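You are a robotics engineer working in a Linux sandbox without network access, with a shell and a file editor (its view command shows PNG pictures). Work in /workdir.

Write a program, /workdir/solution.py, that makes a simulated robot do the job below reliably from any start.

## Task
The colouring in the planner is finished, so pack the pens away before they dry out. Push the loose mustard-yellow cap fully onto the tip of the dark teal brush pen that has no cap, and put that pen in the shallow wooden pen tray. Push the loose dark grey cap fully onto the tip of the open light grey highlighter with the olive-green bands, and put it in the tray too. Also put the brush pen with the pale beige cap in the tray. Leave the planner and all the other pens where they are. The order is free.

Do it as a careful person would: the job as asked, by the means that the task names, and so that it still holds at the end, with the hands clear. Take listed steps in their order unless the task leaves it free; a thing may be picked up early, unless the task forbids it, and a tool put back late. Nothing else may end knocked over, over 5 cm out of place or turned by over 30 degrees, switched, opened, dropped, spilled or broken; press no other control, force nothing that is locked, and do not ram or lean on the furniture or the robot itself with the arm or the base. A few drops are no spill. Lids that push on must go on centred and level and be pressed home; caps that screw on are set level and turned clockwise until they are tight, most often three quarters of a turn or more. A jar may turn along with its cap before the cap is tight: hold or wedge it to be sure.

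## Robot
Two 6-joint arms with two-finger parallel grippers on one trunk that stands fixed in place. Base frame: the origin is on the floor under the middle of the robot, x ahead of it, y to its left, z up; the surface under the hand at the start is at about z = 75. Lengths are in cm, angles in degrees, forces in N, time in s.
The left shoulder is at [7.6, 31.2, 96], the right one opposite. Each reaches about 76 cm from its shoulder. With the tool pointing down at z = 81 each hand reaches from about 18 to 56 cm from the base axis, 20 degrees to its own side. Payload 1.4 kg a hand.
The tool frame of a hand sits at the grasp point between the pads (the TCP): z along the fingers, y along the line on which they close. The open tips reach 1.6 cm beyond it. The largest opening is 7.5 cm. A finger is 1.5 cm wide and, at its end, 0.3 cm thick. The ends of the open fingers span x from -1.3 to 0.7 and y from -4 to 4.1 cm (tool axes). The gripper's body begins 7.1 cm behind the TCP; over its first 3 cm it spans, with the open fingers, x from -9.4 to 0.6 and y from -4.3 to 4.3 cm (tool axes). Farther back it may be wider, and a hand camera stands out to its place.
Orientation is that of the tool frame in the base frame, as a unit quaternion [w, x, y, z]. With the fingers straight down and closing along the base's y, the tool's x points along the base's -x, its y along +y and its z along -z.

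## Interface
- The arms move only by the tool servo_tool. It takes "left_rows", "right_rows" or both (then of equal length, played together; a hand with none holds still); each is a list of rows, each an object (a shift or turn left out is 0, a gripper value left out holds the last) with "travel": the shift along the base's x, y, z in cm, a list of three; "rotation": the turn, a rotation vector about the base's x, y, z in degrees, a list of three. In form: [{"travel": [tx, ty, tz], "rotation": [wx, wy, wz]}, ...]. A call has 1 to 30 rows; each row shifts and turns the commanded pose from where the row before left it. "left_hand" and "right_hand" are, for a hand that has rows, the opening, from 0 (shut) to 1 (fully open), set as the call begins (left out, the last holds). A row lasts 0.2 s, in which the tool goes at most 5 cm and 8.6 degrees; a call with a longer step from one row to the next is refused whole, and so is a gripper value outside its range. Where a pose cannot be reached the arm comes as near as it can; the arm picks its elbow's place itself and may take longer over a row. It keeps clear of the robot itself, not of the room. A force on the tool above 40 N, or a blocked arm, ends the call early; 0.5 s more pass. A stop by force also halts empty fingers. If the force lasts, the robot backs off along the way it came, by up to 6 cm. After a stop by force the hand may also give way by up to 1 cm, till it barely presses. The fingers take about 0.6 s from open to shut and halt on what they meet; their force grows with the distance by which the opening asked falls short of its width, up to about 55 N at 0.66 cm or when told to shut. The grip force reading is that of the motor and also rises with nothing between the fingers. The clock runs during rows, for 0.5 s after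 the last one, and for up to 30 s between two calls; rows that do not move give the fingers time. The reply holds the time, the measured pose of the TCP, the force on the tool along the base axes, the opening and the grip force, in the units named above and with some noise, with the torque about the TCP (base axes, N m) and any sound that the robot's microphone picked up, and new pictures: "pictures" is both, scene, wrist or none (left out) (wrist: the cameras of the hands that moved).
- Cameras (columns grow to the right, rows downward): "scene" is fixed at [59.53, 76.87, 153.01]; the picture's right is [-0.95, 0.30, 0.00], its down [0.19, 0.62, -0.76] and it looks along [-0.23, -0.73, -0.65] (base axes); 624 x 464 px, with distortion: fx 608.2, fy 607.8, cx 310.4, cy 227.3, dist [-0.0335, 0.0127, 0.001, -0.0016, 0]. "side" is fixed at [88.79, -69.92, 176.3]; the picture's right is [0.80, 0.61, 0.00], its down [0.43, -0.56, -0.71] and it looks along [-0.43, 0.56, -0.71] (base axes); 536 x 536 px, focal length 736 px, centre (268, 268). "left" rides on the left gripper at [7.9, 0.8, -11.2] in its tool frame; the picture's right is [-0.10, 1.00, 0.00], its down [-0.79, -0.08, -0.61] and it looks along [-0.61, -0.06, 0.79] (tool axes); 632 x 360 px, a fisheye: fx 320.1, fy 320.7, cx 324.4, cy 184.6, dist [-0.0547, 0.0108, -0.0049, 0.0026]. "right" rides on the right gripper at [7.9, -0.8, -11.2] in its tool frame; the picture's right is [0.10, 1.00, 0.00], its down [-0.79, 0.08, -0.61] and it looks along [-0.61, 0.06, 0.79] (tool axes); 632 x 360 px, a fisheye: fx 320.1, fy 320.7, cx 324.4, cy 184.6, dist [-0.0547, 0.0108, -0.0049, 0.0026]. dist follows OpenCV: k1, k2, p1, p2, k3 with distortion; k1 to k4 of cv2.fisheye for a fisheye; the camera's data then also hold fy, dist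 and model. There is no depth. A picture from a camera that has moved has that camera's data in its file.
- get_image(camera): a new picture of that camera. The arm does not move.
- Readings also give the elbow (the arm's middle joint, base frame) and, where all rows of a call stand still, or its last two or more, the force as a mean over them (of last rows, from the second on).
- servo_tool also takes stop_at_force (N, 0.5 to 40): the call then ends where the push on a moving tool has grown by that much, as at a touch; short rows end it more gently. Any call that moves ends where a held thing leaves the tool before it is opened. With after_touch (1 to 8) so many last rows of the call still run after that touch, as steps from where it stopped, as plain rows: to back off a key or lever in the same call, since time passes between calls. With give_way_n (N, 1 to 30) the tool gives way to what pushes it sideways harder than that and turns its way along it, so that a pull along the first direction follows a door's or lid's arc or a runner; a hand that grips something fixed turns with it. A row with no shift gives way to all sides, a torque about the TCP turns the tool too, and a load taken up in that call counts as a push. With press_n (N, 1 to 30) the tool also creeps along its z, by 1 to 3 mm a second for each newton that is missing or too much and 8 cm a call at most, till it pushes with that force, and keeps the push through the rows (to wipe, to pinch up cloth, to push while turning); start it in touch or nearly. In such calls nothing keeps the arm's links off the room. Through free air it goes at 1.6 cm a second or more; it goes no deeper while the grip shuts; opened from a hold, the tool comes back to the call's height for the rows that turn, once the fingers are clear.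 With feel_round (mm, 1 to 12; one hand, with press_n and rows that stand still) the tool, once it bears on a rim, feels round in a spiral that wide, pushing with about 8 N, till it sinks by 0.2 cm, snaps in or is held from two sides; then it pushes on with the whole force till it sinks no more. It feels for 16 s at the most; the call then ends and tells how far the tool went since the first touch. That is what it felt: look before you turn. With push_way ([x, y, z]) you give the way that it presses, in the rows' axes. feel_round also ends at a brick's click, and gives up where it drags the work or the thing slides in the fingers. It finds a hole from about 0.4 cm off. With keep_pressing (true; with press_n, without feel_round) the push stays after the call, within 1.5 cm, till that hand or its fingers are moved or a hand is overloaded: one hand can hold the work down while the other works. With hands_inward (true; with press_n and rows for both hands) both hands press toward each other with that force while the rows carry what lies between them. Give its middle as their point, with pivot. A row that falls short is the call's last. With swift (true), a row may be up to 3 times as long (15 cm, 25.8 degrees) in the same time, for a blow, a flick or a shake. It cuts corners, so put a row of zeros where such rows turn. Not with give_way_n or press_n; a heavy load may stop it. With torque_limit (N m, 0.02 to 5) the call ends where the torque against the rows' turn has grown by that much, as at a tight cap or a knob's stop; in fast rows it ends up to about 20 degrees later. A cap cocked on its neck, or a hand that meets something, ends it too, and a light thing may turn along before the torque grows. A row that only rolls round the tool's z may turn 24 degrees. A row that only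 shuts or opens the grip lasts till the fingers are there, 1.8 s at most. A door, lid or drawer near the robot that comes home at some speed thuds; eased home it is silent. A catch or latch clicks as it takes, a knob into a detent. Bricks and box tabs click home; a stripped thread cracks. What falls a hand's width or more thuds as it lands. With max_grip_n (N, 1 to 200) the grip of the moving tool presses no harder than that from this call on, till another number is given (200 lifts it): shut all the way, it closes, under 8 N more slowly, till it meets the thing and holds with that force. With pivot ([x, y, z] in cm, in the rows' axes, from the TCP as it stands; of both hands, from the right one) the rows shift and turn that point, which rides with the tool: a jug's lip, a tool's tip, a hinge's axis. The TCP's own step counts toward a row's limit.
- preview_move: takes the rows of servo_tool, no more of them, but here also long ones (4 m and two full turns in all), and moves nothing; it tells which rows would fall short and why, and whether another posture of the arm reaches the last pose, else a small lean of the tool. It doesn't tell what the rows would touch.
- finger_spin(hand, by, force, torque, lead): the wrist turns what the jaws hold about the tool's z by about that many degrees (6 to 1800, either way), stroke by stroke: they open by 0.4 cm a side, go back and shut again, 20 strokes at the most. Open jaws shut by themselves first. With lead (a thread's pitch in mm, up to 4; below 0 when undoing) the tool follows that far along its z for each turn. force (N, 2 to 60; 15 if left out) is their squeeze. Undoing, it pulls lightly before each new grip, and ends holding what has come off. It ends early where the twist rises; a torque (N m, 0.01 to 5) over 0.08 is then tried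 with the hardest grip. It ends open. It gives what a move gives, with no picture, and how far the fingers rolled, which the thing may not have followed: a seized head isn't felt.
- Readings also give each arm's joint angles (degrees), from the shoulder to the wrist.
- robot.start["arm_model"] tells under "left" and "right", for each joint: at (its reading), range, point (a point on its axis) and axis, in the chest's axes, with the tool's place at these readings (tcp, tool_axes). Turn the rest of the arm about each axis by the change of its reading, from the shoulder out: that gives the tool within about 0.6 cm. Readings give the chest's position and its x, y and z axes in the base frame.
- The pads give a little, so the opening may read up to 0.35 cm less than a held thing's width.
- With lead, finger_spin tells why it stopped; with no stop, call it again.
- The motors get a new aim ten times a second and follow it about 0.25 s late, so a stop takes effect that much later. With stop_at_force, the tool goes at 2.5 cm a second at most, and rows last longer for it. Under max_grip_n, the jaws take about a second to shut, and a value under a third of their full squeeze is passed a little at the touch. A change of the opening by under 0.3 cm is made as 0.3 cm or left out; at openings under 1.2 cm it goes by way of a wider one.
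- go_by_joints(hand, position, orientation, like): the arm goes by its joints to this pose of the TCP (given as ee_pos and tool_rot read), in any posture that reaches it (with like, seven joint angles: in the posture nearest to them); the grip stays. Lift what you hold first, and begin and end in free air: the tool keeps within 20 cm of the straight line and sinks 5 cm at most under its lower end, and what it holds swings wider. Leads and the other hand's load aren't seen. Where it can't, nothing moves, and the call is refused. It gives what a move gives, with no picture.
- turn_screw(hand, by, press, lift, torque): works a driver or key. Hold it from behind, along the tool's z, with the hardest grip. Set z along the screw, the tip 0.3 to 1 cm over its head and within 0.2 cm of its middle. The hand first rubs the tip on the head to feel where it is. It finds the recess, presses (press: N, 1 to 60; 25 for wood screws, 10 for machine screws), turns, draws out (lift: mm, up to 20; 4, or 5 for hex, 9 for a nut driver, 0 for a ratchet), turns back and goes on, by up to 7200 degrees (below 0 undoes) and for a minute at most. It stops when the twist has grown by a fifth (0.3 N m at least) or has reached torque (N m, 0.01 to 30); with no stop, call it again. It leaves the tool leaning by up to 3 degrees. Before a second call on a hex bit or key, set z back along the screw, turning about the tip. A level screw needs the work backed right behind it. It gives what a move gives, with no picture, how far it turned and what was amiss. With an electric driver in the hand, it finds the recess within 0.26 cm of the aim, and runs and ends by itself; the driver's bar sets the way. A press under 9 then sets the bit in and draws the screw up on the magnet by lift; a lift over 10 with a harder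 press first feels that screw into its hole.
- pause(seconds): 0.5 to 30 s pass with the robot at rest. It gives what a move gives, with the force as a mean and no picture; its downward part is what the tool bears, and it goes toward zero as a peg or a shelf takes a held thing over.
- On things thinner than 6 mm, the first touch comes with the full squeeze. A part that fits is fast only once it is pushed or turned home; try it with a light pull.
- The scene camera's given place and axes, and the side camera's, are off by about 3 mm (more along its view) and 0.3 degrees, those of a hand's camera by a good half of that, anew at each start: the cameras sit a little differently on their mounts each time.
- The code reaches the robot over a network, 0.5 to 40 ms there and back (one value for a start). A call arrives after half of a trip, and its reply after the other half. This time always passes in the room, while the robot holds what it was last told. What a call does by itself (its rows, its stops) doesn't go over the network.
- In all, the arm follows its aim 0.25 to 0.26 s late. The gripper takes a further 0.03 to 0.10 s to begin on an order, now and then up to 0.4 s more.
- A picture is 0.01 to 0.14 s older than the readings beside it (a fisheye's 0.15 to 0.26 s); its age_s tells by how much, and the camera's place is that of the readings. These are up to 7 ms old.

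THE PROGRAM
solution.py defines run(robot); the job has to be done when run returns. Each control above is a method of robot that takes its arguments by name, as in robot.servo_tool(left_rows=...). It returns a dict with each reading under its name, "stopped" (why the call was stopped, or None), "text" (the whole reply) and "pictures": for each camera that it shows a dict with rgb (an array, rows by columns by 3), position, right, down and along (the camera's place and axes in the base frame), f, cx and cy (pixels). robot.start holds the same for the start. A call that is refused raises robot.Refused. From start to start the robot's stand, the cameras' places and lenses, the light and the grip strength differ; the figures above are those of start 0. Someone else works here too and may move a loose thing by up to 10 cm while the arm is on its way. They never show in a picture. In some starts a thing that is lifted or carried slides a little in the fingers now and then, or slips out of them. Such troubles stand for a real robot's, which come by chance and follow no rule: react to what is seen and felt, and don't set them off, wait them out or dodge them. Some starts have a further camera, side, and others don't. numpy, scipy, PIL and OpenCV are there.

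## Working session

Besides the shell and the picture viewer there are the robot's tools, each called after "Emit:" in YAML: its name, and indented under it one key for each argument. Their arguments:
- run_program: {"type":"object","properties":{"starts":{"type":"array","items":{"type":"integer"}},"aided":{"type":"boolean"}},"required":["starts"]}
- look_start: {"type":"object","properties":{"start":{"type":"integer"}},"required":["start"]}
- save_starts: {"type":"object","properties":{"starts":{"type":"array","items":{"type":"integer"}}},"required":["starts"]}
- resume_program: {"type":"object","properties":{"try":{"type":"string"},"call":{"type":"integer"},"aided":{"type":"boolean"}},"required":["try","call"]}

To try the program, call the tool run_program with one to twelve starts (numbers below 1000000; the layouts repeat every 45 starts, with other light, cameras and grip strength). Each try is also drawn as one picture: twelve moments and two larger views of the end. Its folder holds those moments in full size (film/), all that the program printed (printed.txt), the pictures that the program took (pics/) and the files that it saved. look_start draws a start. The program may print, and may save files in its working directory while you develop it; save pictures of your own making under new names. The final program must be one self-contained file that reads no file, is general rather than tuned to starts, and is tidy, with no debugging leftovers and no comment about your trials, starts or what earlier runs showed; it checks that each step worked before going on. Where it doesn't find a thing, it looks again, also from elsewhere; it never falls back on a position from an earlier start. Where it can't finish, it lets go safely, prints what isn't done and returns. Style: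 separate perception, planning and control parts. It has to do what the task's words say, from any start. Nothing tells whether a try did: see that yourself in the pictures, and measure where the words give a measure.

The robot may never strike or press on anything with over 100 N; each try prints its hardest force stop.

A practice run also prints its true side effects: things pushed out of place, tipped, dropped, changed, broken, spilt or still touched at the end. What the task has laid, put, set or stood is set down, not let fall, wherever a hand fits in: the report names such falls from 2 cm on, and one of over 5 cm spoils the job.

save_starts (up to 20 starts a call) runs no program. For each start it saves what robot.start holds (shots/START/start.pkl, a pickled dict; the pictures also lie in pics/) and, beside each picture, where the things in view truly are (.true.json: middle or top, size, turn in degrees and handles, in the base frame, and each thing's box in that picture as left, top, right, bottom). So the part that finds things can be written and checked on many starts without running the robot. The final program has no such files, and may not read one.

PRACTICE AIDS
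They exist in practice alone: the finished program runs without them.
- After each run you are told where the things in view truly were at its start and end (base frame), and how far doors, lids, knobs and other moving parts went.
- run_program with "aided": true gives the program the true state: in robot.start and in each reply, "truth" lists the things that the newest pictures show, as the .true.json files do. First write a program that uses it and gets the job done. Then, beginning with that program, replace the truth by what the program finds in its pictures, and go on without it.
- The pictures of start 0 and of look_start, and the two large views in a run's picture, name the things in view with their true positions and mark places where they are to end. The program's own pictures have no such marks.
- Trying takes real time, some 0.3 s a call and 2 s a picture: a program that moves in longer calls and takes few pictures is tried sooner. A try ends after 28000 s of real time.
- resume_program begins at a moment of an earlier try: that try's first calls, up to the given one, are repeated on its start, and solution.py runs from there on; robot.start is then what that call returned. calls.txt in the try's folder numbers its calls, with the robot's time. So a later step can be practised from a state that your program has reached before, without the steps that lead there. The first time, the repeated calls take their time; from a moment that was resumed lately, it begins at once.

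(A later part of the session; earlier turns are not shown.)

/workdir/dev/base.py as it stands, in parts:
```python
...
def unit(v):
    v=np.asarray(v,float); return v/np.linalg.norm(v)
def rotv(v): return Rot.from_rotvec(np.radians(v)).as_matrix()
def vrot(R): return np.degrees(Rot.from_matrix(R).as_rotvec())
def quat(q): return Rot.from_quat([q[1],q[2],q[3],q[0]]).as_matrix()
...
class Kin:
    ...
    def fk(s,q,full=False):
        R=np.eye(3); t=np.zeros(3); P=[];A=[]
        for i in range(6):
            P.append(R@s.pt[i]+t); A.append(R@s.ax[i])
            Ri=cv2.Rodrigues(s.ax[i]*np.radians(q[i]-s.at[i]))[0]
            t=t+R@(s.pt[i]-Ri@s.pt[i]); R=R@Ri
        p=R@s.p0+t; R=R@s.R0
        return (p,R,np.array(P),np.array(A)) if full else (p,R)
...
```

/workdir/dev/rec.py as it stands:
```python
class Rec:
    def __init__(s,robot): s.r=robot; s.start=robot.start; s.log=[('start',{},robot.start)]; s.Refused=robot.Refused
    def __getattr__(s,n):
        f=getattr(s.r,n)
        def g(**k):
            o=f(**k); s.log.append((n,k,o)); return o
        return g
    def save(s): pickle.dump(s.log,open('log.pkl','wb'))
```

```bash
cd /workdir; cat >> dev/base.py <<'E'
class Fast:
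    def __init__(s,k):
        q=np.array([0,0,90,90,90,0.]); p,R,P,A=k.fk(q,True); s.k=k
        s.base=P[0][:2]; s.sh=np.array([P[1][0]-P[0][0],P[1][2]])
        u=P[2]-P[1]; f=P[3]-P[2]; s.l1=np.hypot(u[0],u[2]); s.l2=np.hypot(f[0],f[2])
        s.off=np.degrees(np.arctan2(f[2],f[0])); s.l3=P[3][2]-P[4][2]
        s.w=R.T@(np.array([P[5][0],P[5][1],P[4][2]])-p)
        s.sg=np.sign([A[0][2],A[4][0],A[5][2]])
    def ik(s,p,R):
        p=np.asarray(p,float); W=p+R@s.w; d=W[...,:2]-s.base
        az=np.arctan2(d[...,1],d[...,0]); r=np.hypot(d[...,0],d[...,1]); o=np.zeros_like(az)
        e=np.stack([np.cos(az),np.sin(az),o],-1); n=np.stack([-np.sin(az),np.cos(az),o],-1)
        z=R[...,2]; x=R[...,0]
        side=np.arcsin(np.clip((z*n).sum(-1),-1,1)); th=np.arctan2((z*e).sum(-1),z[...,2])%(2*np.pi)
        a5=-np.cos(th)[...,None]*e+np.sin(th)[...,None]*np.array([0,0,1.])
        roll=np.arctan2((np.cross(-a5,x)*-z).sum(-1),(-a5*x).sum(-1))
        a=r-s.l3*np.sin(th)-s.sh[0]; b=W[...,2]-s.l3*np.cos(th)-s.sh[1]
        c=(a*a+b*b-s.l1**2-s.l2**2)/(2*s.l1*s.l2); bend=np.arccos(np.clip(c,-1,1))
        up=np.arctan2(a,b)-np.arctan2(s.l2*np.sin(bend),s.l1+s.l2*np.cos(bend))
        q2=np.degrees(up); q3=np.degrees(bend)+s.off
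        return np.stack([s.sg[0]*np.degrees(az),q2,q3,np.degrees(th)-q2-q3,90+s.sg[1]*np.degrees(side),s.sg[2]*np.degrees(roll)],-1)
    def margin(s,q):
        lo=s.k.rng[:,0].copy(); hi=s.k.rng[:,1].copy(); lo[2]=s.off+15; lo[4]+=15; hi[4]-=15; hi[2]=150
        return np.minimum(q-lo,hi-q).min(-1)
E
cat > dev/t5.py <<'E'
for m in 'base'.split(): exec(open(f'dev/{m}.py').read())
np.set_printoptions(suppress=True,linewidth=200,precision=1)
st=pickle.load(open('shots/1/start.pkl','rb'))
F={s:Fast(Kin(st,s)) for s in('left','right')}
rng=np.random.default_rng(0)
for s,f in F.items():
    print(vars(f))
    for _ in range(3):
        q=np.array([0,30,90,40,90,0])+rng.uniform(-1,1,6)*[60,20,30,40,50,110]; print(f.ik(*f.k.fk(q))-q)
def frame(u,roll,phi):
    # u: working direction (camera side), roll about u from the upright grasp, phi: lean away from u
    y=unit(np.cross([0,0,-1.],u)); z=np.cross(u,y); R=np.c_[u,y,z]
    return R@rotv([roll,0,0])@rotv([0,phi,0])
import itertools
for name,phiL,phiR,dL,dR in[('both0',0,0,6,4),('both15',15,15,6,4),('R45',0,45,5,3),('L45',45,0,3,5),('R45,L15',15,45,5,3)]:
  for M in([30,20,81],[35,22,81],[30,-22,81]):
    res=[]
    for hd in range(0,360,10):
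      for el in(-30,-15,0,15,30):
        u=rotv([0,0,hd])@rotv([0,-el,0])@[1,0,0]
        rolls=np.arange(-70,71,10)
        RL=np.array([frame(u,r,phiL) for r in rolls]); RR=np.array([frame(-u,r,phiR) for r in rolls])
        qL=F['left'].ik(np.tile(M-u*dL,(len(rolls),1)),RL); qR=F['right'].ik(np.tile(M+u*dR,(len(rolls),1)),RR)
        mL=F['left'].margin(qL); mR=F['right'].margin(qR)
        for i,j in itertools.product(range(len(rolls)),repeat=2):
            sep=abs(rolls[i]+rolls[j])
            if 70<=sep<=110 and (RL[i][:,2]-RR[j][:,2])[1]<0: res.append((min(mL[i],mR[j])-abs(el)*.2,hd,el,rolls[i],rolls[j],qL[i],qR[j]))
    res.sort(key=lambda r:-r[0]); print(name,M)
    for r in res[:2]: print('   ',round(r[0],1),*r[1:])
E
python3 dev/t5.py
```

```text
{'k': <__main__.Kin object at 0x7f4c4295f230>, 'base': array([ 6., 30.]), 'sh': array([ 2., 96.]), 'l1': np.float64(26.401647551471708), 'l2': np.float64(25.22370561787433), 'off': np.float64(13.765064706999587), 'l3': np.float64(7.402585823671615), 'w': array([ -4.4,  -0. , -16.6]), 'sg': array([-1.,  1.,  1.])}
[ 0.  0. -0.  0.  0.  0.]
[ 0.  0. -0. -0. -0.  0.]
[ 0.  0. -0. -0.  0.  0.]
{'k': <__main__.Kin object at 0x7f4c42134cd0>, 'base': array([  6., -30.]), 'sh': array([ 2., 96.]), 'l1': np.float64(26.398744313515245), 'l2': np.float64(25.23037168974061), 'off': np.float64(13.752281878862286), 'l3': np.float64(7.398970880444381), 'w': array([ -4.4,  -0. , -16.6]), 'sg': array([ 1., -1., -1.])}
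[-0. -0.  0. -0. -0.  0.]
[-0. -0.  0.  0.  0. -0.]
[-0. -0.  0. -0. -0. -0.]
both0 [30, 20, 81]
    41.6 140 0 10 60 [ 23.2  31.9 104.6  46.4  80.4 -17.1] [ 79.4  51.1 102.  -29.6 115.1 -74.3]
    39.2 140 0 0 70 [ 27.6  29.6 107.7  42.7  90.  -12.4] [ 80.2  55.6 105.8 -48.7 118.2 -78.8]
both0 [35, 22, 81]
    39.0 130 0 0 70 [ 24.1  35.2  98.4  46.4  90.  -25.9] [ 76.5  63.1  86.8 -35.5 124.  -75.8]
    36.9 140 0 0 70 [ 21.7  36.5  96.2  47.3  90.  -18.3] [ 74.6  59.6  96.3 -44.1 113.  -81.1]
both0 [30, -22, 81]
    40.5 30 0 -50 -20 [ 79.4  50.   94.2 -12.5 104.8 -77.2] [ 12.   30.3 109.5  46.7  71.  -19. ]
    38.4 30 0 -60 -20 [ 80.1  51.7 101.6 -31.7 107.3 -79.6] [ 12.   30.3 109.5  46.7  71.  -19. ]
both15 [30, 20, 81]
    28.1 150 -15 30 40 [ 13.5  36.5  97.6  56.9  63.  -27.1] [ 82.9  59.9  78.   10.4 130.4 -79.1]
    28.0 150 -15 20 50 [ 16.9  32.2 101.7  51.6  71.4 -19.2] [ 83.2  58.3  89.5 -12.  132.  -84.5]
both15 [35, 22, 81]
    25.8 290 30 -20 -70 [-24.2  46.2 118.2  45.6  49.3  71.6] [ 64.6  45.2 107.6 -31.7 126.6  83.3]
    25.6 150 -15 20 50 [ 12.2  41.1  86.5  59.3  71.9 -24.1] [ 77.8  63.1  79.9 -10.3 128.1 -89.4]
both15 [30, -22, 81]
    29.6 30 0 -70 0 [ 84.7  60.5  95.  -40.7 127.9 -79.6] [22.3 38.3 98.2 58.4 92.  -7.5]
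    29.2 20 0 -70 0 [ 82.8  57.  105.4 -50.6 117.  -85.1] [18.9 38.7 97.6 58.8 90.3 -1. ]
R45 [30, 20, 81]
    35.4 180 15 30 70 [  2.6  40.9 103.   49.6  59.4   2.9] [ 79.8  49.7 110.6 -41.7 119.5 -78.1]
    33.7 180 15 20 70 [  6.6  40.  101.2  51.3  68.4   6.9] [ 79.8  49.7 110.6 -41.7 119.5 -78.1]
R45 [35, 22, 81]
    27.7 190 15 20 70 [ 0.2 46.  89.8 55.3 67.7 10.6] [ 71.   51.3 108.1 -44.2 102.7 -87.3]
    27.7 190 15 30 70 [-3.4 46.2 92.7 52.3 58.5  7.4] [ 71.   51.3 108.1 -44.2 102.7 -87.3]
R45 [30, -22, 81]
    16.6 40 30 -50 -20 [ 83.9  66.9  73.6   0.1 133.9 -86.8] [ 20.7  37.4  97.5  65.4  82.2 -33.1]
    16.2 50 30 -50 -20 [ 84.1  76.3  51.5  21.8 139.8 -74.5] [ 23.8  37.   98.2  65.8  84.6 -39.5]
L45 [30, 20, 81]
    16.0 140 -30 20 50 [ 23.5  38.7  95.2  66.   81.2 -30.4] [ 83.6  63.2  81.9  -4.7 133.7 -87.1]
    15.5 130 -30 10 60 [ 28.6  35.7  99.2  62.   89.  -27.7] [ 84.2  68.4  78.  -12.2 141.5 -86.5]
L45 [35, 22, 81]
    16.5 300 0 -40 -70 [-22.4  40.5 125.2  47.6  40.5  99. ] [ 60.8  52.6 113.9 -53.6 118.7 101.5]
    16.5 300 0 -30 -70 [-22.   34.5 132.   35.9  41.5 100.4] [ 60.8  52.6 113.9 -53.6 118.7 101.5]
L45 [30, -22, 81]
    33.4 0 -15 -70 -30 [ 80.3  52.2 104.6 -38.1 120.  -77.9] [ -0.5  41.3 102.4  51.6  60.1  -0.5]
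    33.4 0 -15 -60 -30 [ 80.   50.2 101.3 -24.9 118.4 -81.3] [ -0.5  41.3 102.4  51.6  60.1  -0.5]
R45,L15 [30, 20, 81]
    25.8 170 0 30 40 [  7.4  44.1  93.5  61.   61.9 -11.3] [ 83.5  57.9  86.6  -1.7 137.2 -86.1]
    25.3 170 0 20 50 [10.8 41.9 94.2 59.5 70.5 -4.5] [ 83.5  57.7  93.4 -18.6 137.7 -86.6]
R45,L15 [35, 22, 81]
    26.5 290 15 -30 -70 [-18.2  42.2 111.5  58.5  61.2  83.3] [ 51.3  51.  109.1 -45.   79.3  88.2]
    25.8 280 30 -20 -70 [-20.3  50.  108.   56.2  52.5  65. ] [ 57.5  43.7 106.7 -25.7  99.1  86.2]
R45,L15 [30, -22, 81]
    18.8 250 -15 70 40 [ 67.7  44.  120.9 -47.1 124.1  96.2] [-27.3  56.4 119.   63.   40.6  66.3]
    18.5 250 -15 70 30 [ 67.7  44.  120.9 -47.1 124.1  96.2] [-28.2  51.1 125.5  52.4  38.5  66.2]
```

```bash
cd /workdir; cat > dev/arm0.py <<'E'
np.set_printoptions(suppress=True,linewidth=200,precision=2)
def frame(hd,roll=0,phi=0,el=0):
    u=rotv([0,0,hd])@rotv([0,-el,0])@[1,0,0]
    y=unit(np.cross([0,0,-1.],u)); z=np.cross(u,y); R=np.c_[u,y,z]
    return R@rotv([roll,0,0])@rotv([0,-phi,0])
class Arm:
    def __init__(s,robot,side):
        s.r=robot; s.side=side; s.k=Kin(robot.start,side); s.f=Fast(s.k); s.read(robot.start); s.qc=s.q.copy()
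    def read(s,o):
        s.o=o; s.p=np.array(o[s.side+'_ee_pos']); s.R=quat(o[s.side+'_tool_rot']); s.q=s.f.ik(s.p,s.R)
    def rows(s,q,hold=2,lin=False,step=3.):
        p0,R0=s.k.fk(s.qc); p1,R1=s.k.fk(q)
        n=int(max(1,np.ceil(np.linalg.norm(p1-p0)/step),np.ceil(np.linalg.norm(vrot(R1@R0.T))/7),np.ceil(np.abs(q-s.qc).max()/8)))
        rows=[];p,R=p0,R0
        for t in np.arange(1,n+1)/n:
            pn,Rn=(p0+(p1-p0)*t,rotv(vrot(R1@R0.T)*t)@R0) if lin else s.k.fk(s.qc+(q-s.qc)*t)
            rows.append({'travel':list(pn-p),'rotation':list(vrot(Rn@R.T))}); p,R=pn,Rn
        s.qc=q.copy()
        return rows+[{'travel':[0,0,0]}]*hold
    def goq(s,q,hand=None,hold=2,lin=False,step=3.,quiet=False,**kw):
        assert s.f.margin(q)>0,q
        a={s.side+'_rows':s.rows(q,hold,lin,step)}
        if hand is not None: a[s.side+'_hand']=hand
        o=s.r.servo_tool(**a,**kw); s.read(o)
        if not quiet: print(s.side,'t',o['time'],'p',s.p,'err',s.p-s.k.fk(q)[0],'dq',s.q-q,'F',o[s.side+'_contact_force'],o[s.side+'_wrist_torque'],'w',o[s.side+'_grip_width'],o['stopped'])
        return o
    def go(s,p,R,**kw): return s.goq(s.f.ik(np.array(p,float),R),**kw)
E
cat > dev/exp2.py <<'E'
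def run(robot):
    robot=Rec(robot)
    try:
        L=Arm(robot,'left'); R=Arm(robot,'right')
        for A,g in((L,1),(R,-1)):
            A.go([22,50*g,98],frame(180+40*g))
        robot.get_image(camera='scene')
        if 'side' in robot.start['pictures']: robot.get_image(camera='side')
        for A,g in((L,1),(R,-1)):
            for p,hd,ro,ph in[([38,24,90],180,0,0),([44,20,86],180,0,-25),([34,24,84],100,0,0),([34,26,84],260,0,0),([32,22,82],145,10,0),([36,4,90],160,0,0),([34,-6,84],180,-15,0),([32,-20,86],30,-60,0)]:
                A.go([p[0],p[1]*g,p[2]],frame(hd*g,ro*g,ph),pictures='wrist')
            A.go([32,10*g,92],frame(160*g))
            if g==1:
              for hd,ro,ph in[(180,0,0),(180,0,-30),(180,35,0)]:
                A.go([32,36*g,84],frame(hd,ro,ph),hand=0,hold=4)
                for z in(78,77,76.5,76,75.5,75,74.5,74,73.5):
                    o=A.go([32,36*g,z],frame(hd,ro,ph),lin=True,hold=3,pictures='wrist' if z in(78,73.5) else 'none')
                A.go([32,36*g,84],frame(hd,ro,ph),lin=True)
            A.go([22,50*g,98],frame(180+40*g))
    finally: robot.save()
E
cat dev/base.py dev/rec.py dev/arm0.py dev/exp2.py > solution.py; python3 - <<'E'
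exec(open('/workdir/solution.py').read())
st=pickle.load(open('/workdir/shots/1/start.pkl','rb'))
for side,g in(('left',1),('right',-1)):
    f=Fast(Kin(st,side))
    print(f.ik(np.array([22,50*g,98.]),frame(180+40*g)))
    for p,hd,ro,ph in[([38,24,90],180,0,0),([44,20,86],180,0,-25),([34,24,84],100,0,0),([34,26,84],260,0,0),([32,22,82],145,10,0),([36,4,90],160,0,0),([34,-6,84],180,-15,0),([32,-20,86],30,-60,0),([32,36,74],180,0,-30),([32,36,74],180,35,0)]:
        R=frame(hd*g,ro*g,ph); q=f.ik(np.array([p[0],p[1]*g,p[2]],float),R); print(q,f.margin(q).round(),R[:,2])
E
```

```text
[-49.68   5.92  98.36  75.72  90.    -9.68]
[ 9.36 23.32 94.7  61.98 90.    9.36] 26.0 [ 0.  0. -1.]
[ 11.53  78.99  13.77 111.8   85.15  10.48] -24.0 [-0.42  0.   -0.91]
[ 19.76  15.78 120.    44.22  90.   -60.24] 30.0 [ 0.  0. -1.]
[ -0.67  12.32 124.5   43.18  90.    79.33] 26.0 [ 0.  0. -1.]
[ 14.63  22.7  116.39  44.42  80.63 -20.66] 34.0 [-0.1  -0.14 -0.98]
[38.86 39.33 69.86 70.81 90.   18.86] 17.0 [ 0.  0. -1.]
[ 51.2   77.55  13.77 100.48  99.33  52.17] -15.0 [ 0.    0.26 -0.97]
[ 69.32  39.41 111.02 -30.1   98.07 -85.31] 33.0 [ 0.43 -0.75 -0.5 ]
[-8.94 57.32 90.76 61.62 94.46 -7.76] 26.0 [-0.5   0.   -0.87]
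[-27.07  45.46 110.17  42.05  59.29 -31.96] 40.0 [-0.   -0.57 -0.82]
[-49.66   5.91  98.36  75.73  90.    -9.66]
[ 9.36 23.32 94.68 61.99 90.    9.36] 26.0 [ 0.  0. -1.]
[ 11.53  78.99  13.75 111.81  85.16  10.47] -24.0 [-0.42 -0.   -0.91]
[ 19.74  15.8  119.96  44.24  90.   -60.26] 30.0 [ 0.  0. -1.]
[ -0.65  12.32 124.48  43.19  90.    79.35] 26.0 [ 0.  0. -1.]
[ 14.62  22.71 116.37  44.43  80.63 -20.67] 34.0 [-0.1   0.14 -0.98]
[38.85 39.33 69.86 70.81 90.   18.85] 17.0 [ 0.  0. -1.]
[ 51.19  77.55  13.75 100.49  99.33  52.16] -15.0 [ 0.   -0.26 -0.97]
[ 69.3   39.41 110.98 -30.06  98.05 -85.32] 33.0 [ 0.43  0.75 -0.5 ]
[-8.94 57.32 90.74 61.64 94.46 -7.76] 26.0 [-0.5  -0.   -0.87]
[-27.07  45.46 110.15  42.06  59.29 -31.96] 40.0 [-0.    0.57 -0.82]
```

```bash
cd /workdir; sed -i 's/rotv(\[0,-phi,0\])/rotv([0,phi,0])/' dev/arm0.py; sed -i 's/(\[34,-6,84\],180,-15,0)/([34,-6,84],180,15,0)/' dev/exp2.py; cat dev/base.py dev/rec.py dev/arm0.py dev/exp2.py > solution.py
```

```text
(no output)
```

Emit:
run_program:
  starts: [0,2,3]
  aided: true

```text
start 0: the program crashed; ended at 59 s after 25 calls; force stops 0; side effects: none; picture: runs/004_start0/film.png
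truly, at the start (base frame, cm): ochre brush pen middle [54.0, 21.0, 75.5], turned -90.0 degrees; pen tray top [38.0, 0.0, 75.5], turned -90.0 degrees; olive highlighter middle [38.8, -23.0, 75.5], turned -90.0 degrees; sand brush pen middle [62.4, 16.0, 75.5], turned -114.0 degrees; brick brush pen middle [37.5, -1.7, 76.0], turned -90.0 degrees; mist brush pen middle [37.7, 0.3, 76.0], turned -90.0 degrees; cocoa brush pen middle [37.6, 2.4, 76.0], turned -90.0 degrees; pen tray middle [38.0, 0.0, 75.8], turned -90.0 degrees; sky brush pen middle [37.5, 4.4, 76.0], turned -90.0 degrees; plum brush pen middle [37.7, 6.5, 76.0], turned -90.0 degrees; coral brush pen middle [37.6, 8.5, 76.0], turned -90.0 degrees; brick pen cap middle [45.0, -1.7, 76.1], turned -90.0 degrees; mist pen cap middle [45.2, 0.3, 76.1], turned -90.0 degrees; moss brush pen middle [37.5, 10.6, 76.0], turned -90.0 degrees; cocoa pen cap middle [45.1, 2.4, 76.1], turned -90.0 degrees; swatch card middle [56.0, 45.0, 75.0], its own corners [[51.6, 49.7, 75.0], [53.1, 39.3, 75.0], [60.4, 40.3, 75.0], [58.9, 50.7, 75.0]], 100% lying open
truly, at the end (base frame, cm): ochre brush pen middle [54.0, 21.0, 75.5], turned -90.0 degrees; pen tray top [38.0, 0.0, 75.5], turned -90.0 degrees; olive highlighter middle [38.8, -23.0, 75.5], turned -90.0 degrees; sand brush pen middle [62.4, 16.0, 75.5], turned -114.0 degrees; ochre pen cap middle [42.6, 28.0, 75.6], turned -90.0 degrees; moss brush pen middle [37.5, 10.6, 76.0], turned -90.0 degrees; swatch card middle [56.0, 45.0, 75.0], its own corners [[51.6, 49.7, 75.0], [53.1, 39.3, 75.0], [60.4, 40.3, 75.0], [58.9, 50.7, 75.0]], 100% lying open; coral brush pen middle [37.6, 8.5, 76.0], turned -90.0 degrees; moss pen cap middle [45.0, 10.6, 76.1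], turned -90.0 degrees; plum brush pen middle [37.7, 6.5, 76.0], turned -90.0 degrees; coral pen cap middle [45.1, 8.5, 76.1], turned -90.0 degrees; sky brush pen middle [37.5, 4.4, 76.0], turned -90.0 degrees; plum pen cap middle [45.2, 6.5, 76.1], turned -90.0 degrees; cocoa brush pen middle [37.6, 2.4, 76.0], turned -90.0 degrees; sky pen cap middle [45.0, 4.4, 76.1], turned -90.0 degrees; olive highlighter cap middle [45.0, -30.9, 76.8], turned -90.0 degrees
 None
left t 42.7 p [31.94 35.96 83.88] err [-0.05 -0.04 -0.12] dq [ 0.19  0.39 -0.11  0.13  0.31  0.42] F [3.8, -0.5, -0.6] [0.01, 0.03, -0.01] w 0.0 None
left t 44.2 p [32.11 36.03 78.35] err [0.12 0.03 0.35] dq [ 0.14 -0.89  0.19  0.06  0.34  0.36] F [0.4, 0.0, 2.0] [0.08, 0.03, 0.0] w 0.0 None
left t 45.6 p [32.07 36.01 77.33] err [0.08 0.01 0.33] dq [ 0.11 -0.84  0.2   0.12  0.25  0.34] F [-0.5, 0.2, 1.6] [0.02, 0.05, 0.02] w 0.0 None
left t 47.0 p [32.14 36.06 76.89] err [0.15 0.06 0.39] dq [ 0.04 -0.83 -0.01  0.33  0.25  0.27] F [-0.5, -0.5, 0.5] [0.03, 0.04, 0.03] w 0.0 None
left t 48.3 p [32.2  36.08 76.54] err [0.21 0.08 0.54] dq [ 0.03 -1.01 -0.22  0.71  0.25  0.26] F [0.6, -0.7, 3.0] [0.05, 0.01, 0.03] w 0.0 None
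left t 49.7 p [32.2  36.08 76.52] err [0.21 0.08 1.02] dq [ 0.03 -1.86 -0.39  1.74  0.25  0.26] F [-2.6, -1.2, 8.8] [0.05, -0.08, 0.0] w 0.0 None
left t 51.0 p [32.2  36.08 76.5 ] err [0.21 0.08 1.5 ] dq [ 0.03 -2.73 -0.53  2.75  0.25  0.26] F [-3.1, -0.8, 12.5] [0.09, -0.08, 0.01] w 0.0 None
left t 52.4 p [32.2  36.1  76.49] err [0.21 0.1  1.99] dq [-0.01 -3.63 -0.67  3.78  0.25  0.22] F [-4.0, -2.4, 17.3] [0.12, -0.08, -0.01] w 0.0 None
left t 53.7 p [32.2  36.1  76.47] err [0.21 0.1  2.47] dq [ 0.04 -4.17 -1.26  5.37  0.34  0.27] F [-2.9, -1.3, 21.7] [0.04, -0.12, 0.0] w 0.0 None
left t 55.1 p [32.21 36.1  76.46] err [0.22 0.1  2.96] dq [ 0.08 -4.82 -1.73  6.83  0.4   0.31] F [-3.0, -2.1, 26.2] [0.09, -0.13, -0.06] w 0.0 None
left t 56.8 p [31.78 36.04 83.68] err [-0.21  0.04 -0.32] dq [-0.02  0.36  0.47 -0.42  0.31  0.21] F [0.7, 0.0, -2.1] [0.04, -0.02, 0.02] w 0.0 None
left t 59.2 p [32.07 36.03 83.92] err [ 0.08  0.03 -0.08] dq [ 0.21  0.51 -0.32  0.07  0.4   0.09] F [3.3, -0.5, -0.6] [-0.02, 0.07, 0.03] w 0.0 None
Traceback (most recent call last):
  File "solution.py", line 119, in run
    o=A.go([32,36*g,z],frame(hd,ro,ph),lin=True,hold=3,pictures='wrist' if z in(78,73.5) else 'none')
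  File "solution.py", line 102, in go
    def go(s,p,R,**kw): return s.goq(s.f.ik(np.array(p,float),R),**kw)
                               ~~~~~^^^^^^^^^^^^^^^^^^^^^^^^^^^^^^^^^^
  File "solution.py", line 96, in goq
    assert s.f.margin(q)>0,q
           ^^^^^^^^^^^^^^^
AssertionError: [-15.67   6.49 154.24  -9.8   82.24 -13.66]

start 2: the program crashed; ended at 60 s after 25 calls; force stops 0; side effects: none; picture: runs/004_start2/film.png
truly, at the start (base frame, cm): ochre brush pen middle [44.0, 21.0, 75.5], turned -90.0 degrees; pen tray top [28.0, 0.0, 75.5], turned -90.0 degrees; olive highlighter middle [28.8, -23.0, 75.5], turned -90.0 degrees; sand brush pen middle [52.4, 16.0, 75.5], turned -114.0 degrees; brick brush pen middle [27.5, -1.7, 76.0], turned -90.0 degrees; brick pen cap middle [35.0, -1.7, 76.1], turned -90.0 degrees; mist brush pen middle [27.7, 0.3, 76.0], turned -90.0 degrees; mist pen cap middle [35.2, 0.3, 76.1], turned -90.0 degrees; pen tray middle [28.0, 0.0, 75.8], turned -90.0 degrees; moss pen cap middle [35.0, 10.6, 76.1], turned -90.0 degrees; moss brush pen middle [27.5, 10.6, 76.0], turned -90.0 degrees; coral pen cap middle [35.1, 8.5, 76.1], turned -90.0 degrees; cocoa brush pen middle [27.6, 2.4, 76.0], turned -90.0 degrees; cocoa pen cap middle [35.1, 2.4, 76.1], turned -90.0 degrees; coral brush pen middle [27.6, 8.5, 76.0], turned -90.0 degrees; plum pen cap middle [35.2, 6.5, 76.1], turned -90.0 degrees
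truly, at the end (base frame, cm): ochre brush pen middle [44.0, 21.0, 75.5], turned -90.0 degrees; pen tray top [28.8, -2.1, 75.5], turned -90.0 degrees; olive highlighter middle [28.8, -23.0, 75.5], turned -90.0 degrees; sand brush pen middle [52.4, 16.0, 75.5], turned -114.0 degrees; ochre pen cap middle [32.6, 28.0, 75.6], turned -90.0 degrees; swatch card middle [46.0, 45.0, 75.0], its own corners [[41.6, 49.7, 75.0], [43.1, 39.3, 75.0], [50.4, 40.3, 75.0], [48.9, 50.7, 75.0]], 100% lying open; moss pen cap middle [35.7, 8.5, 76.1], turned -90.0 degrees; moss brush pen middle [28.2, 8.5, 76.0], turned -90.0 degrees; ink pad lid middle [59.9, 45.0, 76.4], turned to -0.0 degrees (shut 0.0, open 175.0); coral pen cap middle [35.9, 6.5, 76.1], turned -90.0 degrees; coral brush pen middle [28.3, 6.4, 76.0], turned -90.0 degrees; eraser middle [43.0, -52.0, 75.6], turned -70.0 degrees; olive highlighter cap middle [35.0, -30.9, 76.8], turned -90.0 degrees; plum pen cap middle [36.0, 4.4, 76.1], turned -90.0 degrees; plum brush pen middle [28.4, 4.4, 76.0], turned -90.0 degrees; sky pen cap middle [35.8, 2.4, 76.1], turned -90.0 degrees
truly, parts that move: label printer's power key slides from 0 (shut) to 2 (open) mm: -0 at the start, -0 to -0 on the way, -0 at the end; print key slides from 0 (shut) to 2 (open) mm: -0 at the start, -0 to -0 on the way, -0 at the end; ink pad lid turns from 0 (shut) to 175 (open) degrees: -0 at the start, -0 to -0 on the way, -0 at the end; binder clip lever turns from 0 (shut) to 67 (open) degrees: 32.9 at the start, 32.9 to 32.9 on the way, 32.9 at the end
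9 None
left t 43.4 p [32.2  36.13 83.8 ] err [ 0.19  0.14 -0.2 ] dq [ 0.11  0.99 -0.72  0.09  0.54  0.22] F [4.2, 0.1, -1.0] [0.03, 0.05, 0.02] w 0.0 None
left t 45.1 p [32.36 36.17 78.31] err [0.35 0.18 0.31] dq [-0.02 -0.47 -0.38  0.1   0.32  0.09] F [-0.5, 0.0, 1.7] [0.01, 0.04, 0.02] w 0.0 None
left t 46.5 p [32.34 36.17 77.32] err [0.33 0.18 0.32] dq [-0.02 -0.46 -0.43  0.24  0.34  0.09] F [-0.8, -0.5, 2.3] [0.07, 0.03, 0.02] w 0.0 None
left t 47.8 p [32.37 36.22 76.83] err [0.36 0.23 0.33] dq [-0.09 -0.34 -0.64  0.45  0.36  0.03] F [0.8, -0.6, 1.0] [0.01, 0.03, 0.03] w 0.0 None
left t 49.1 p [32.41 36.19 76.51] err [0.4  0.2  0.51] dq [-0.04 -0.79 -0.54  0.58  0.32  0.07] F [-0.3, -0.7, 4.5] [0.06, -0.04, -0.01] w 0.0 None
left t 50.4 p [32.42 36.19 76.46] err [0.41 0.2  0.96] dq [-0.04 -1.58 -0.72  1.55  0.32  0.07] F [-0.8, -0.3, 7.4] [0.03, -0.01, 0.0] w 0.0 None
left t 51.8 p [32.42 36.2  76.42] err [0.41 0.21 1.42] dq [-0.06 -2.42 -0.87  2.52  0.32  0.06] F [-2.1, -1.6, 11.3] [0.0, -0.07, 0.03] w 0.0 None
left t 53.1 p [32.41 36.2  76.37] err [0.4  0.21 1.87] dq [-0.06 -3.27 -0.95  3.45  0.32  0.05] F [-4.3, -1.1, 15.7] [0.0, -0.06, 0.06] w 0.0 None
left t 54.4 p [32.43 36.22 76.32] err [0.42 0.23 2.32] dq [-0.13 -3.89 -1.37  4.74  0.25 -0.01] F [-3.5, -1.1, 19.4] [-0.01, -0.11, 0.02] w 0.0 None
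left t 55.7 p [32.43 36.23 76.27] err [0.42 0.24 2.77] dq [-0.12 -4.57 -1.68  5.96  0.29 -0.01] F [-3.9, -0.9, 23.7] [-0.04, -0.07, 0.04] w 0.0 None
left t 57.4 p [31.82 36.05 83.64] err [-0.19  0.06 -0.36] dq [-0.04  0.7   0.16 -0.21  0.25  0.08] F [0.7, -1.6, -1.7] [0.02, 0.0, 0.01] w 0.0 None
left t 59.7 p [32.08 36.04 83.92] err [ 0.07  0.05 -0.08] dq [ 0.32  0.67 -0.53  0.29  0.64  0.25] F [3.1, 0.6, -0.6] [0.04, 0.07, 0.02] w 0.0 None
Traceback (most recent call last):
  File "solution.py", line 119, in run
    o=A.go([32,36*g,z],frame(hd,ro,ph),lin=True,hold=3,pictures='wrist' if z in(78,73.5) else 'none')
  File "solution.py", line 102, in go
    def go(s,p,R,**kw): return s.goq(s.f.ik(np.array(p,float),R),**kw)
                               ~~~~~^^^^^^^^^^^^^^^^^^^^^^^^^^^^^^^^^^
  File "solution.py", line 96, in goq
    assert s.f.margin(q)>0,q
           ^^^^^^^^^^^^^^^
AssertionError: [-15.6    6.42 154.33  -9.83  82.27 -13.59]

start 3: the program crashed; ended at 59 s after 25 calls; force stops 0; side effects: none; picture: runs/004_start3/film.png
truly, at the start (base frame, cm): ochre brush pen middle [49.0, 21.0, 75.5], turned -90.0 degrees; pen tray top [33.0, 0.0, 75.5], turned -90.0 degrees; olive highlighter middle [33.8, -23.0, 75.5], turned -90.0 degrees; sand brush pen middle [57.4, 16.0, 75.5], turned -114.0 degrees; brick brush pen middle [32.5, -1.7, 76.0], turned -90.0 degrees; mist brush pen middle [32.7, 0.3, 76.0], turned -90.0 degrees; pen tray middle [33.0, 0.0, 75.8], turned -90.0 degrees; brick pen cap middle [40.0, -1.7, 76.1], turned -90.0 degrees; cocoa brush pen middle [32.6, 2.4, 76.0], turned -90.0 degrees; mist pen cap middle [40.2, 0.3, 76.1], turned -90.0 degrees; sky brush pen middle [32.5, 4.4, 76.0], turned -90.0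 degrees; cocoa pen cap middle [40.1, 2.4, 76.1], turned -90.0 degrees; plum brush pen middle [32.7, 6.5, 76.0], turned -90.0 degrees; sky pen cap middle [40.0, 4.4, 76.1], turned -90.0 degrees; olive highlighter cap middle [40.0, -30.9, 76.8], turned -90.0 degrees; coral brush pen middle [32.6, 8.5, 76.0], turned -90.0 degrees
truly, at the end (base frame, cm): ochre brush pen middle [49.0, 21.0, 75.5], turned -90.0 degrees; pen tray top [33.0, 0.0, 75.5], turned -90.0 degrees; olive highlighter middle [33.8, -23.0, 75.5], turned -90.0 degrees; sand brush pen middle [57.4, 16.0, 75.5], turned -114.0 degrees; ochre pen cap middle [37.6, 28.0, 75.6], turned -90.0 degrees; swatch card middle [51.0, 45.0, 75.0], its own corners [[46.6, 49.7, 75.0], [48.1, 39.3, 75.0], [55.4, 40.3, 75.0], [53.9, 50.7, 75.0]], 100% lying open; moss brush pen middle [32.5, 10.6, 76.0], turned -90.0 degrees; moss pen cap middle [40.0, 10.6, 76.1], turned -90.0 degrees; coral brush pen middle [32.6, 8.5, 76.0], turned -90.0 degrees; coral pen cap middle [40.1, 8.5, 76.1], turned -90.0 degrees; plum brush pen middle [32.7, 6.5, 76.0], turned -90.0 degrees; plum pen cap middle [40.2, 6.5, 76.1], turned -90.0 degrees; sky brush pen middle [32.5, 4.4, 76.0], turned -90.0 degrees; olive highlighter cap middle [40.0, -30.9, 76.8], turned -90.0 degrees; sky pen cap middle [40.0, 4.4, 76.1], turned -90.0 degrees; eraser middle [48.0, -52.0, 75.6], turned -70.0 degrees
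truly, parts that move: label printer's power key slides from 0 (shut) to 2 (open) mm: -0 at the start, -0 to -0 on the way, -0 at the end; binder clip lever turns from 0 (shut) to 67 (open) degrees: 32.9 at the start, 32.9 to 32.9 on the way, 32.9 at the end; ink pad lid turns from 0 (shut) to 175 (open) degrees: -0 at the start, -0 to -0 on the way, -0 at the end
e
left t 42.2 p [32.07 35.98 83.91] err [ 0.07 -0.02 -0.09] dq [ 0.2   0.6  -0.48  0.29  0.31  0.43] F [3.1, -0.6, -0.6] [0.03, 0.05, 0.0] w 0.0 None
left t 43.9 p [32.2  36.08 78.37] err [0.2  0.08 0.37] dq [ 0.1  -0.68 -0.2   0.34  0.36  0.22] F [0.2, -0.2, 1.2] [0.03, 0.08, -0.01] w 0.0 None
left t 45.3 p [32.17 36.06 77.28] err [0.17 0.06 0.28] dq [ 0.14 -0.51 -0.15  0.24  0.38  0.26] F [-0.3, -0.7, 1.4] [0.0, 0.01, 0.01] w 0.0 None
left t 46.6 p [32.28 36.09 76.79] err [0.28 0.09 0.29] dq [ 0.11 -0.45 -0.32  0.24  0.36  0.23] F [0.2, -0.4, 1.7] [0.03, 0.02, 0.04] w 0.0 None
left t 48.0 p [32.31 36.1  76.51] err [0.31 0.1  0.51] dq [ 0.1  -0.89 -0.36  0.59  0.34  0.21] F [-0.1, -0.3, 3.9] [0.02, -0.03, -0.01] w 0.0 None
left t 49.3 p [32.31 36.09 76.5 ] err [0.31 0.09 1.  ] dq [ 0.11 -1.76 -0.52  1.64  0.34  0.23] F [-1.5, -0.7, 8.8] [0.04, -0.07, 0.0] w 0.0 None
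left t 50.7 p [32.31 36.1  76.48] err [0.31 0.1  1.48] dq [ 0.11 -2.54 -0.8   2.8   0.36  0.22] F [-3.0, -1.6, 13.1] [0.03, -0.08, 0.01] w 0.0 None
left t 52.0 p [32.31 36.11 76.47] err [0.31 0.11 1.97] dq [ 0.09 -3.44 -0.92  3.83  0.36  0.2 ] F [-4.2, -1.1, 17.2] [0.07, -0.06, -0.01] w 0.0 None
left t 53.4 p [32.32 36.11 76.46] err [0.32 0.11 2.46] dq [ 0.1  -4.25 -1.18  5.    0.38  0.22] F [-3.6, -2.0, 21.3] [0.04, -0.1, -0.03] w 0.0 None
left t 54.7 p [32.3  36.15 76.45] err [0.3  0.15 2.95] dq [ 0.06 -4.94 -1.59  6.44  0.45  0.17] F [-3.1, -1.9, 24.9] [0.03, -0.11, -0.02] w 0.0 None
left t 56.5 p [31.62 35.95 83.64] err [-0.38 -0.05 -0.36] dq [ 0.19  0.26  0.76 -0.41  0.47  0.31] F [-0.6, -0.9, -3.1] [0.05, -0.03, 0.05] w 0.0 None
left t 58.8 p [32.13 36.04 83.99] err [ 0.13  0.04 -0.01] dq [ 0.14  0.56 -0.56  0.29  0.29  0.17] F [3.5, 0.2, -0.1] [0.01, 0.09, 0.02] w 0.0 None
Traceback (most recent call last):
  File "solution.py", line 119, in run
    o=A.go([32,36*g,z],frame(hd,ro,ph),lin=True,hold=3,pictures='wrist' if z in(78,73.5) else 'none')
  File "solution.py", line 102, in go
    def go(s,p,R,**kw): return s.goq(s.f.ik(np.array(p,float),R),**kw)
                               ~~~~~^^^^^^^^^^^^^^^^^^^^^^^^^^^^^^^^^^
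  File "solution.py", line 96, in goq
    assert s.f.margin(q)>0,q
           ^^^^^^^^^^^^^^^
AssertionError: [-15.61   6.49 154.25  -9.81  82.27 -13.6 ]
```

```bash
cd /workdir; sed -i 's/hi\[2\]=150/hi[2]=160/' dev/base.py; cat >> dev/arm0.py <<'E'
DB=np.array([.3,.75,.5,.45,.4,.35])
def fine(A,p,R,n=3,**kw):
    q=A.f.ik(np.array(p,float),R); extra=np.zeros(6)
    for i in range(n):
        e=q-A.q
        if i and np.linalg.norm(A.p-p)<0.06 and np.abs(e).max()<.3: break
        if i: extra=np.where(np.sign(e)==sg,extra+np.abs(e),0)
        sg=np.sign(e)
        rows=A.rows(q+sg*(DB*0.9+extra)*(np.abs(e)>.04),hold=2,lin=True)+A.rows(q,hold=0)
        A.read(A.r.servo_tool(**{A.side+'_rows':rows})); print('   fine',A.side,A.p-p,A.q-q)
def pick(A,xy,R,z=76.5,op=.4,pic='wrist'):
    A.go([*xy,84],R,hand=op,quiet=True); fine(A,[*xy,z+1.6],R,2)
    A.go([*xy,z-.7],R,lin=True,step=1); A.go([*xy,A.p[2]-.2],R,hold=0,quiet=True)
    A.goq(A.qc,hand=0,hold=4,pictures=pic); A.go([*xy,84],R,lin=True,pictures=pic)
def place(A,xy,R,z=76.5):
    A.go([*xy,84],R,quiet=True); fine(A,[*xy,z+1.6],R,2)
    A.go([*xy,z-.6],R,lin=True,step=1); A.goq(A.qc,hand=.35,hold=3); A.go([*xy,84],R,lin=True,pictures='both')
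def truth(o,name):
    for t in o.get('truth',[]):
        if t['name']==name and 'centre' in t: return t
def hv(hd): return np.array([np.cos(np.radians(hd)),np.sin(np.radians(hd))])
E
cat > dev/exp3.py <<'E'
def show(o):
    for n in('ochre pen cap','ochre brush pen'): print('      ',truth(o,n))
def run(robot):
    robot=Rec(robot)
    try:
        L=Arm(robot,'left'); R=Arm(robot,'right')
        R.go([30,-35,92],frame(180))
        pick(L,[36.6,28],frame(180)); show(L.o)
        place(L,[33,-7],frame(90),z=77); show(L.o)
        pick(L,[45,21],frame(180,0,0),op=.3); show(L.o)
        place(L,[32,30],frame(90)); show(L.o)
        c=truth(L.o,'ochre brush pen')['centre']
        pick(L,[c[0],c[1]-3.0],frame(270)); show(L.o)
        L.go([34,22,83],frame(145,5),pictures='both'); show(L.o)
        pick(R,[33,-6.6],frame(270),z=77); show(R.o)
        M=np.array([30,22,83.]); u=np.r_[hv(145),0]
        fine(L,M-u*6,frame(145,5))
        R.go([26,5,90],frame(310,40))
        R.go(M+u*5.5+[0,0,3],frame(325,65))
        fine(R,M+u*5.5,frame(325,65))
        o=robot.servo_tool(left_rows=[{}],right_rows=[{}],pictures='both'); show(o)
    finally: robot.save()
E
cat dev/base.py dev/rec.py dev/arm0.py dev/exp3.py > solution.py
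```

```text
(no output)
```

Emit:
run_program:
  starts: [3]
  aided: true

```text
start 3: the program ran to its end; ended at 93 s after 51 calls; force stops 0; side effects: pen ochre is still touched; pen ochre/cap is still touched; picture: runs/005_start3/film.png
truly, at the start (base frame, cm): ochre brush pen middle [49.0, 21.0, 75.5], turned -90.0 degrees; pen tray top [33.0, 0.0, 75.5], turned -90.0 degrees; olive highlighter middle [33.8, -23.0, 75.5], turned -90.0 degrees; sand brush pen middle [57.4, 16.0, 75.5], turned -114.0 degrees; brick brush pen middle [32.5, -1.7, 76.0], turned -90.0 degrees; mist brush pen middle [32.7, 0.3, 76.0], turned -90.0 degrees; pen tray middle [33.0, 0.0, 75.8], turned -90.0 degrees; brick pen cap middle [40.0, -1.7, 76.1], turned -90.0 degrees; cocoa brush pen middle [32.6, 2.4, 76.0], turned -90.0 degrees; mist pen cap middle [40.2, 0.3, 76.1], turned -90.0 degrees; sky brush pen middle [32.5, 4.4, 76.0], turned -90.0 degrees; cocoa pen cap middle [40.1, 2.4, 76.1], turned -90.0 degrees; plum brush pen middle [32.7, 6.5, 76.0], turned -90.0 degrees; sky pen cap middle [40.0, 4.4, 76.1], turned -90.0 degrees; olive highlighter cap middle [40.0, -30.9, 76.8], turned -90.0 degrees; coral brush pen middle [32.6, 8.5, 76.0], turned -90.0 degrees
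truly, at the end (base frame, cm): ochre brush pen middle [37.3, 16.7, 81.8], turned 55.0 degrees; pen tray top [33.0, 0.0, 75.5], turned -90.0 degrees; olive highlighter middle [33.8, -23.0, 75.5], turned -90.0 degrees; sand brush pen middle [57.4, 16.0, 75.5], turned -114.0 degrees; ochre pen cap middle [28.2, 22.4, 85.5], turned -126.0 degrees; moss brush pen middle [32.5, 10.6, 76.0], turned -90.0 degrees; moss pen cap middle [40.0, 10.6, 76.1], turned -90.0 degrees; coral brush pen middle [32.6, 8.5, 76.0], turned -90.0 degrees; coral pen cap middle [40.1, 8.5, 76.1], turned -90.0 degrees; plum brush pen middle [32.7, 6.5, 76.0], turned -90.0 degrees; plum pen cap middle [40.2, 6.5, 76.1], turned -90.0 degrees; sky brush pen middle [32.4, 4.4, 76.0], turned -90.0 degrees; sky pen cap middle [40.0, 4.4, 76.1], turned -90.0 degrees; cocoa brush pen middle [32.5, 2.4, 76.0], turned -90.0 degrees; cocoa pen cap middle [40.1, 2.4, 76.1], turned -90.0 degrees; mist brush pen middle [32.6, 0.3, 76.0], turned -90.0 degrees
truly, parts that move: binder clip lever turns from 0 (shut) to 67 (open) degrees: 32.9 at the start, 32.9 to 32.9 on the way, 32.9 at the end
 p [32.21 23.62 83.55] err [-0.39  0.02 -0.45] dq [-0.01  0.41  0.76 -0.52 -0.05 -0.17] F [-0.6, 0.3, -2.3] [-0.03, -0.02, 0.01] w 0.9 None
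       None
       {'name': 'ochre brush pen', 'centre': [32.3, 26.7, 82.4], 'size': [1.0, 1.0, 17.9], 'yaw': -180.0, 'tilt': 90, 'foot_top_z': [81.8, 83.0]}
left t 68.7 p [33.85 22.17 83.03] err [-0.15  0.17  0.03] dq [-0.19 -0.49  0.63 -0.27  0.18  0.34] F [-2.4, 0.4, 0.4] [0.03, -0.04, 0.01] w 0.9 None
       None
       {'name': 'ochre brush pen', 'centre': [36.4, 20.5, 81.8], 'size': [1.0, 1.0, 17.9], 'yaw': 56.0, 'tilt': 89, 'foot_top_z': [81.2, 82.5]}
   fine right [-0.03 -0.13 -0.06] [-0.12  0.07  0.07  0.09 -0.    0.05]
   fine right [0.1  0.1  0.01] [-0.    0.15 -0.31  0.04  0.   -0.  ]
right t 76.7 p [33.19 -6.41 77.34] err [0.17 0.18 1.05] dq [-0.   -1.37 -0.54  1.34  0.01 -0.  ] F [-1.2, -0.4, 5.5] [0.02, -0.02, -0.03] w 3.02 None
right t 79.2 p [33.24 -6.42 77.38] err [0.22 0.17 0.25] dq [-0.06 -0.35 -0.15 -0.19  0.01 -0.06] F [0.4, 0.9, 0.3] [-0.05, 0.04, 0.01] w 1.12 None
right t 80.8 p [32.85 -6.83 83.4 ] err [-0.17 -0.24 -0.59] dq [-0.03  0.63  0.61 -0.55  0.11 -0.11] F [-0.6, -0.4, -1.5] [0.05, -0.03, 0.02] w 1.12 None
       {'name': 'ochre pen cap', 'centre': [32.5, -9.3, 82.1], 'size': [1.4, 1.2, 4.8], 'yaw': -180.0, 'tilt': 91, 'foot_top_z': [81.4, 82.8]}
       {'name': 'ochre brush pen', 'centre': [36.4, 20.5, 81.9], 'size': [1.0, 1.0, 17.9], 'yaw': 55.0, 'tilt': 89, 'foot_top_z': [81.2, 82.5]}
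   fine left [ 0.04 -0.03 -0.09] [-0.02  0.17 -0.02 -0.16 -0.05  0.14]
   fine left [ 0.03 -0.07  0.01] [ 0.15 -0.03 -0.   -0.09  0.07 -0.05]
   fine left [-0.06  0.03  0.08] [-0.03 -0.03 -0.11  0.36 -0.06 -0.09]
right t 87.6 p [25.94  4.91 89.64] err [-0.07 -0.1  -0.36] dq [-0.14  0.53 -0.37  0.75 -0.44  0.54] F [0.3, 3.9, -1.4] [-0.01, 0.04, -0.03] w 1.12 None
right t 89.5 p [25.9  23.32 86.66] err [ 0.39 -1.84  0.66] dq [-0.83 -4.25  3.    4.22 -0.37  2.24] F [-1.2, -7.5, 2.7] [0.01, 0.04, 0.02] w 1.12 None
   fine right [ 0.42 -1.78  3.71] [-0.85 -8.98  3.17  8.75 -0.43  2.12]
   fine right [ 0.42 -1.78  3.71] [-0.85 -8.98  3.17  8.75 -0.43  2.12]
   fine right [ 0.41 -1.78  3.71] [-0.83 -8.98  3.17  8.75 -0.42  2.13]
       {'name': 'ochre pen cap', 'centre': [28.2, 22.4, 85.5], 'size': [1.4, 1.2, 4.8], 'yaw': -126.0, 'tilt': 91, 'foot_top_z': [84.6, 86.4]}
       {'name': 'ochre brush pen', 'centre': [37.3, 16.7, 81.8], 'size': [1.0, 1.0, 17.9], 'yaw': 55.0, 'tilt': 89, 'foot_top_z': [81.2, 82.5]}
```

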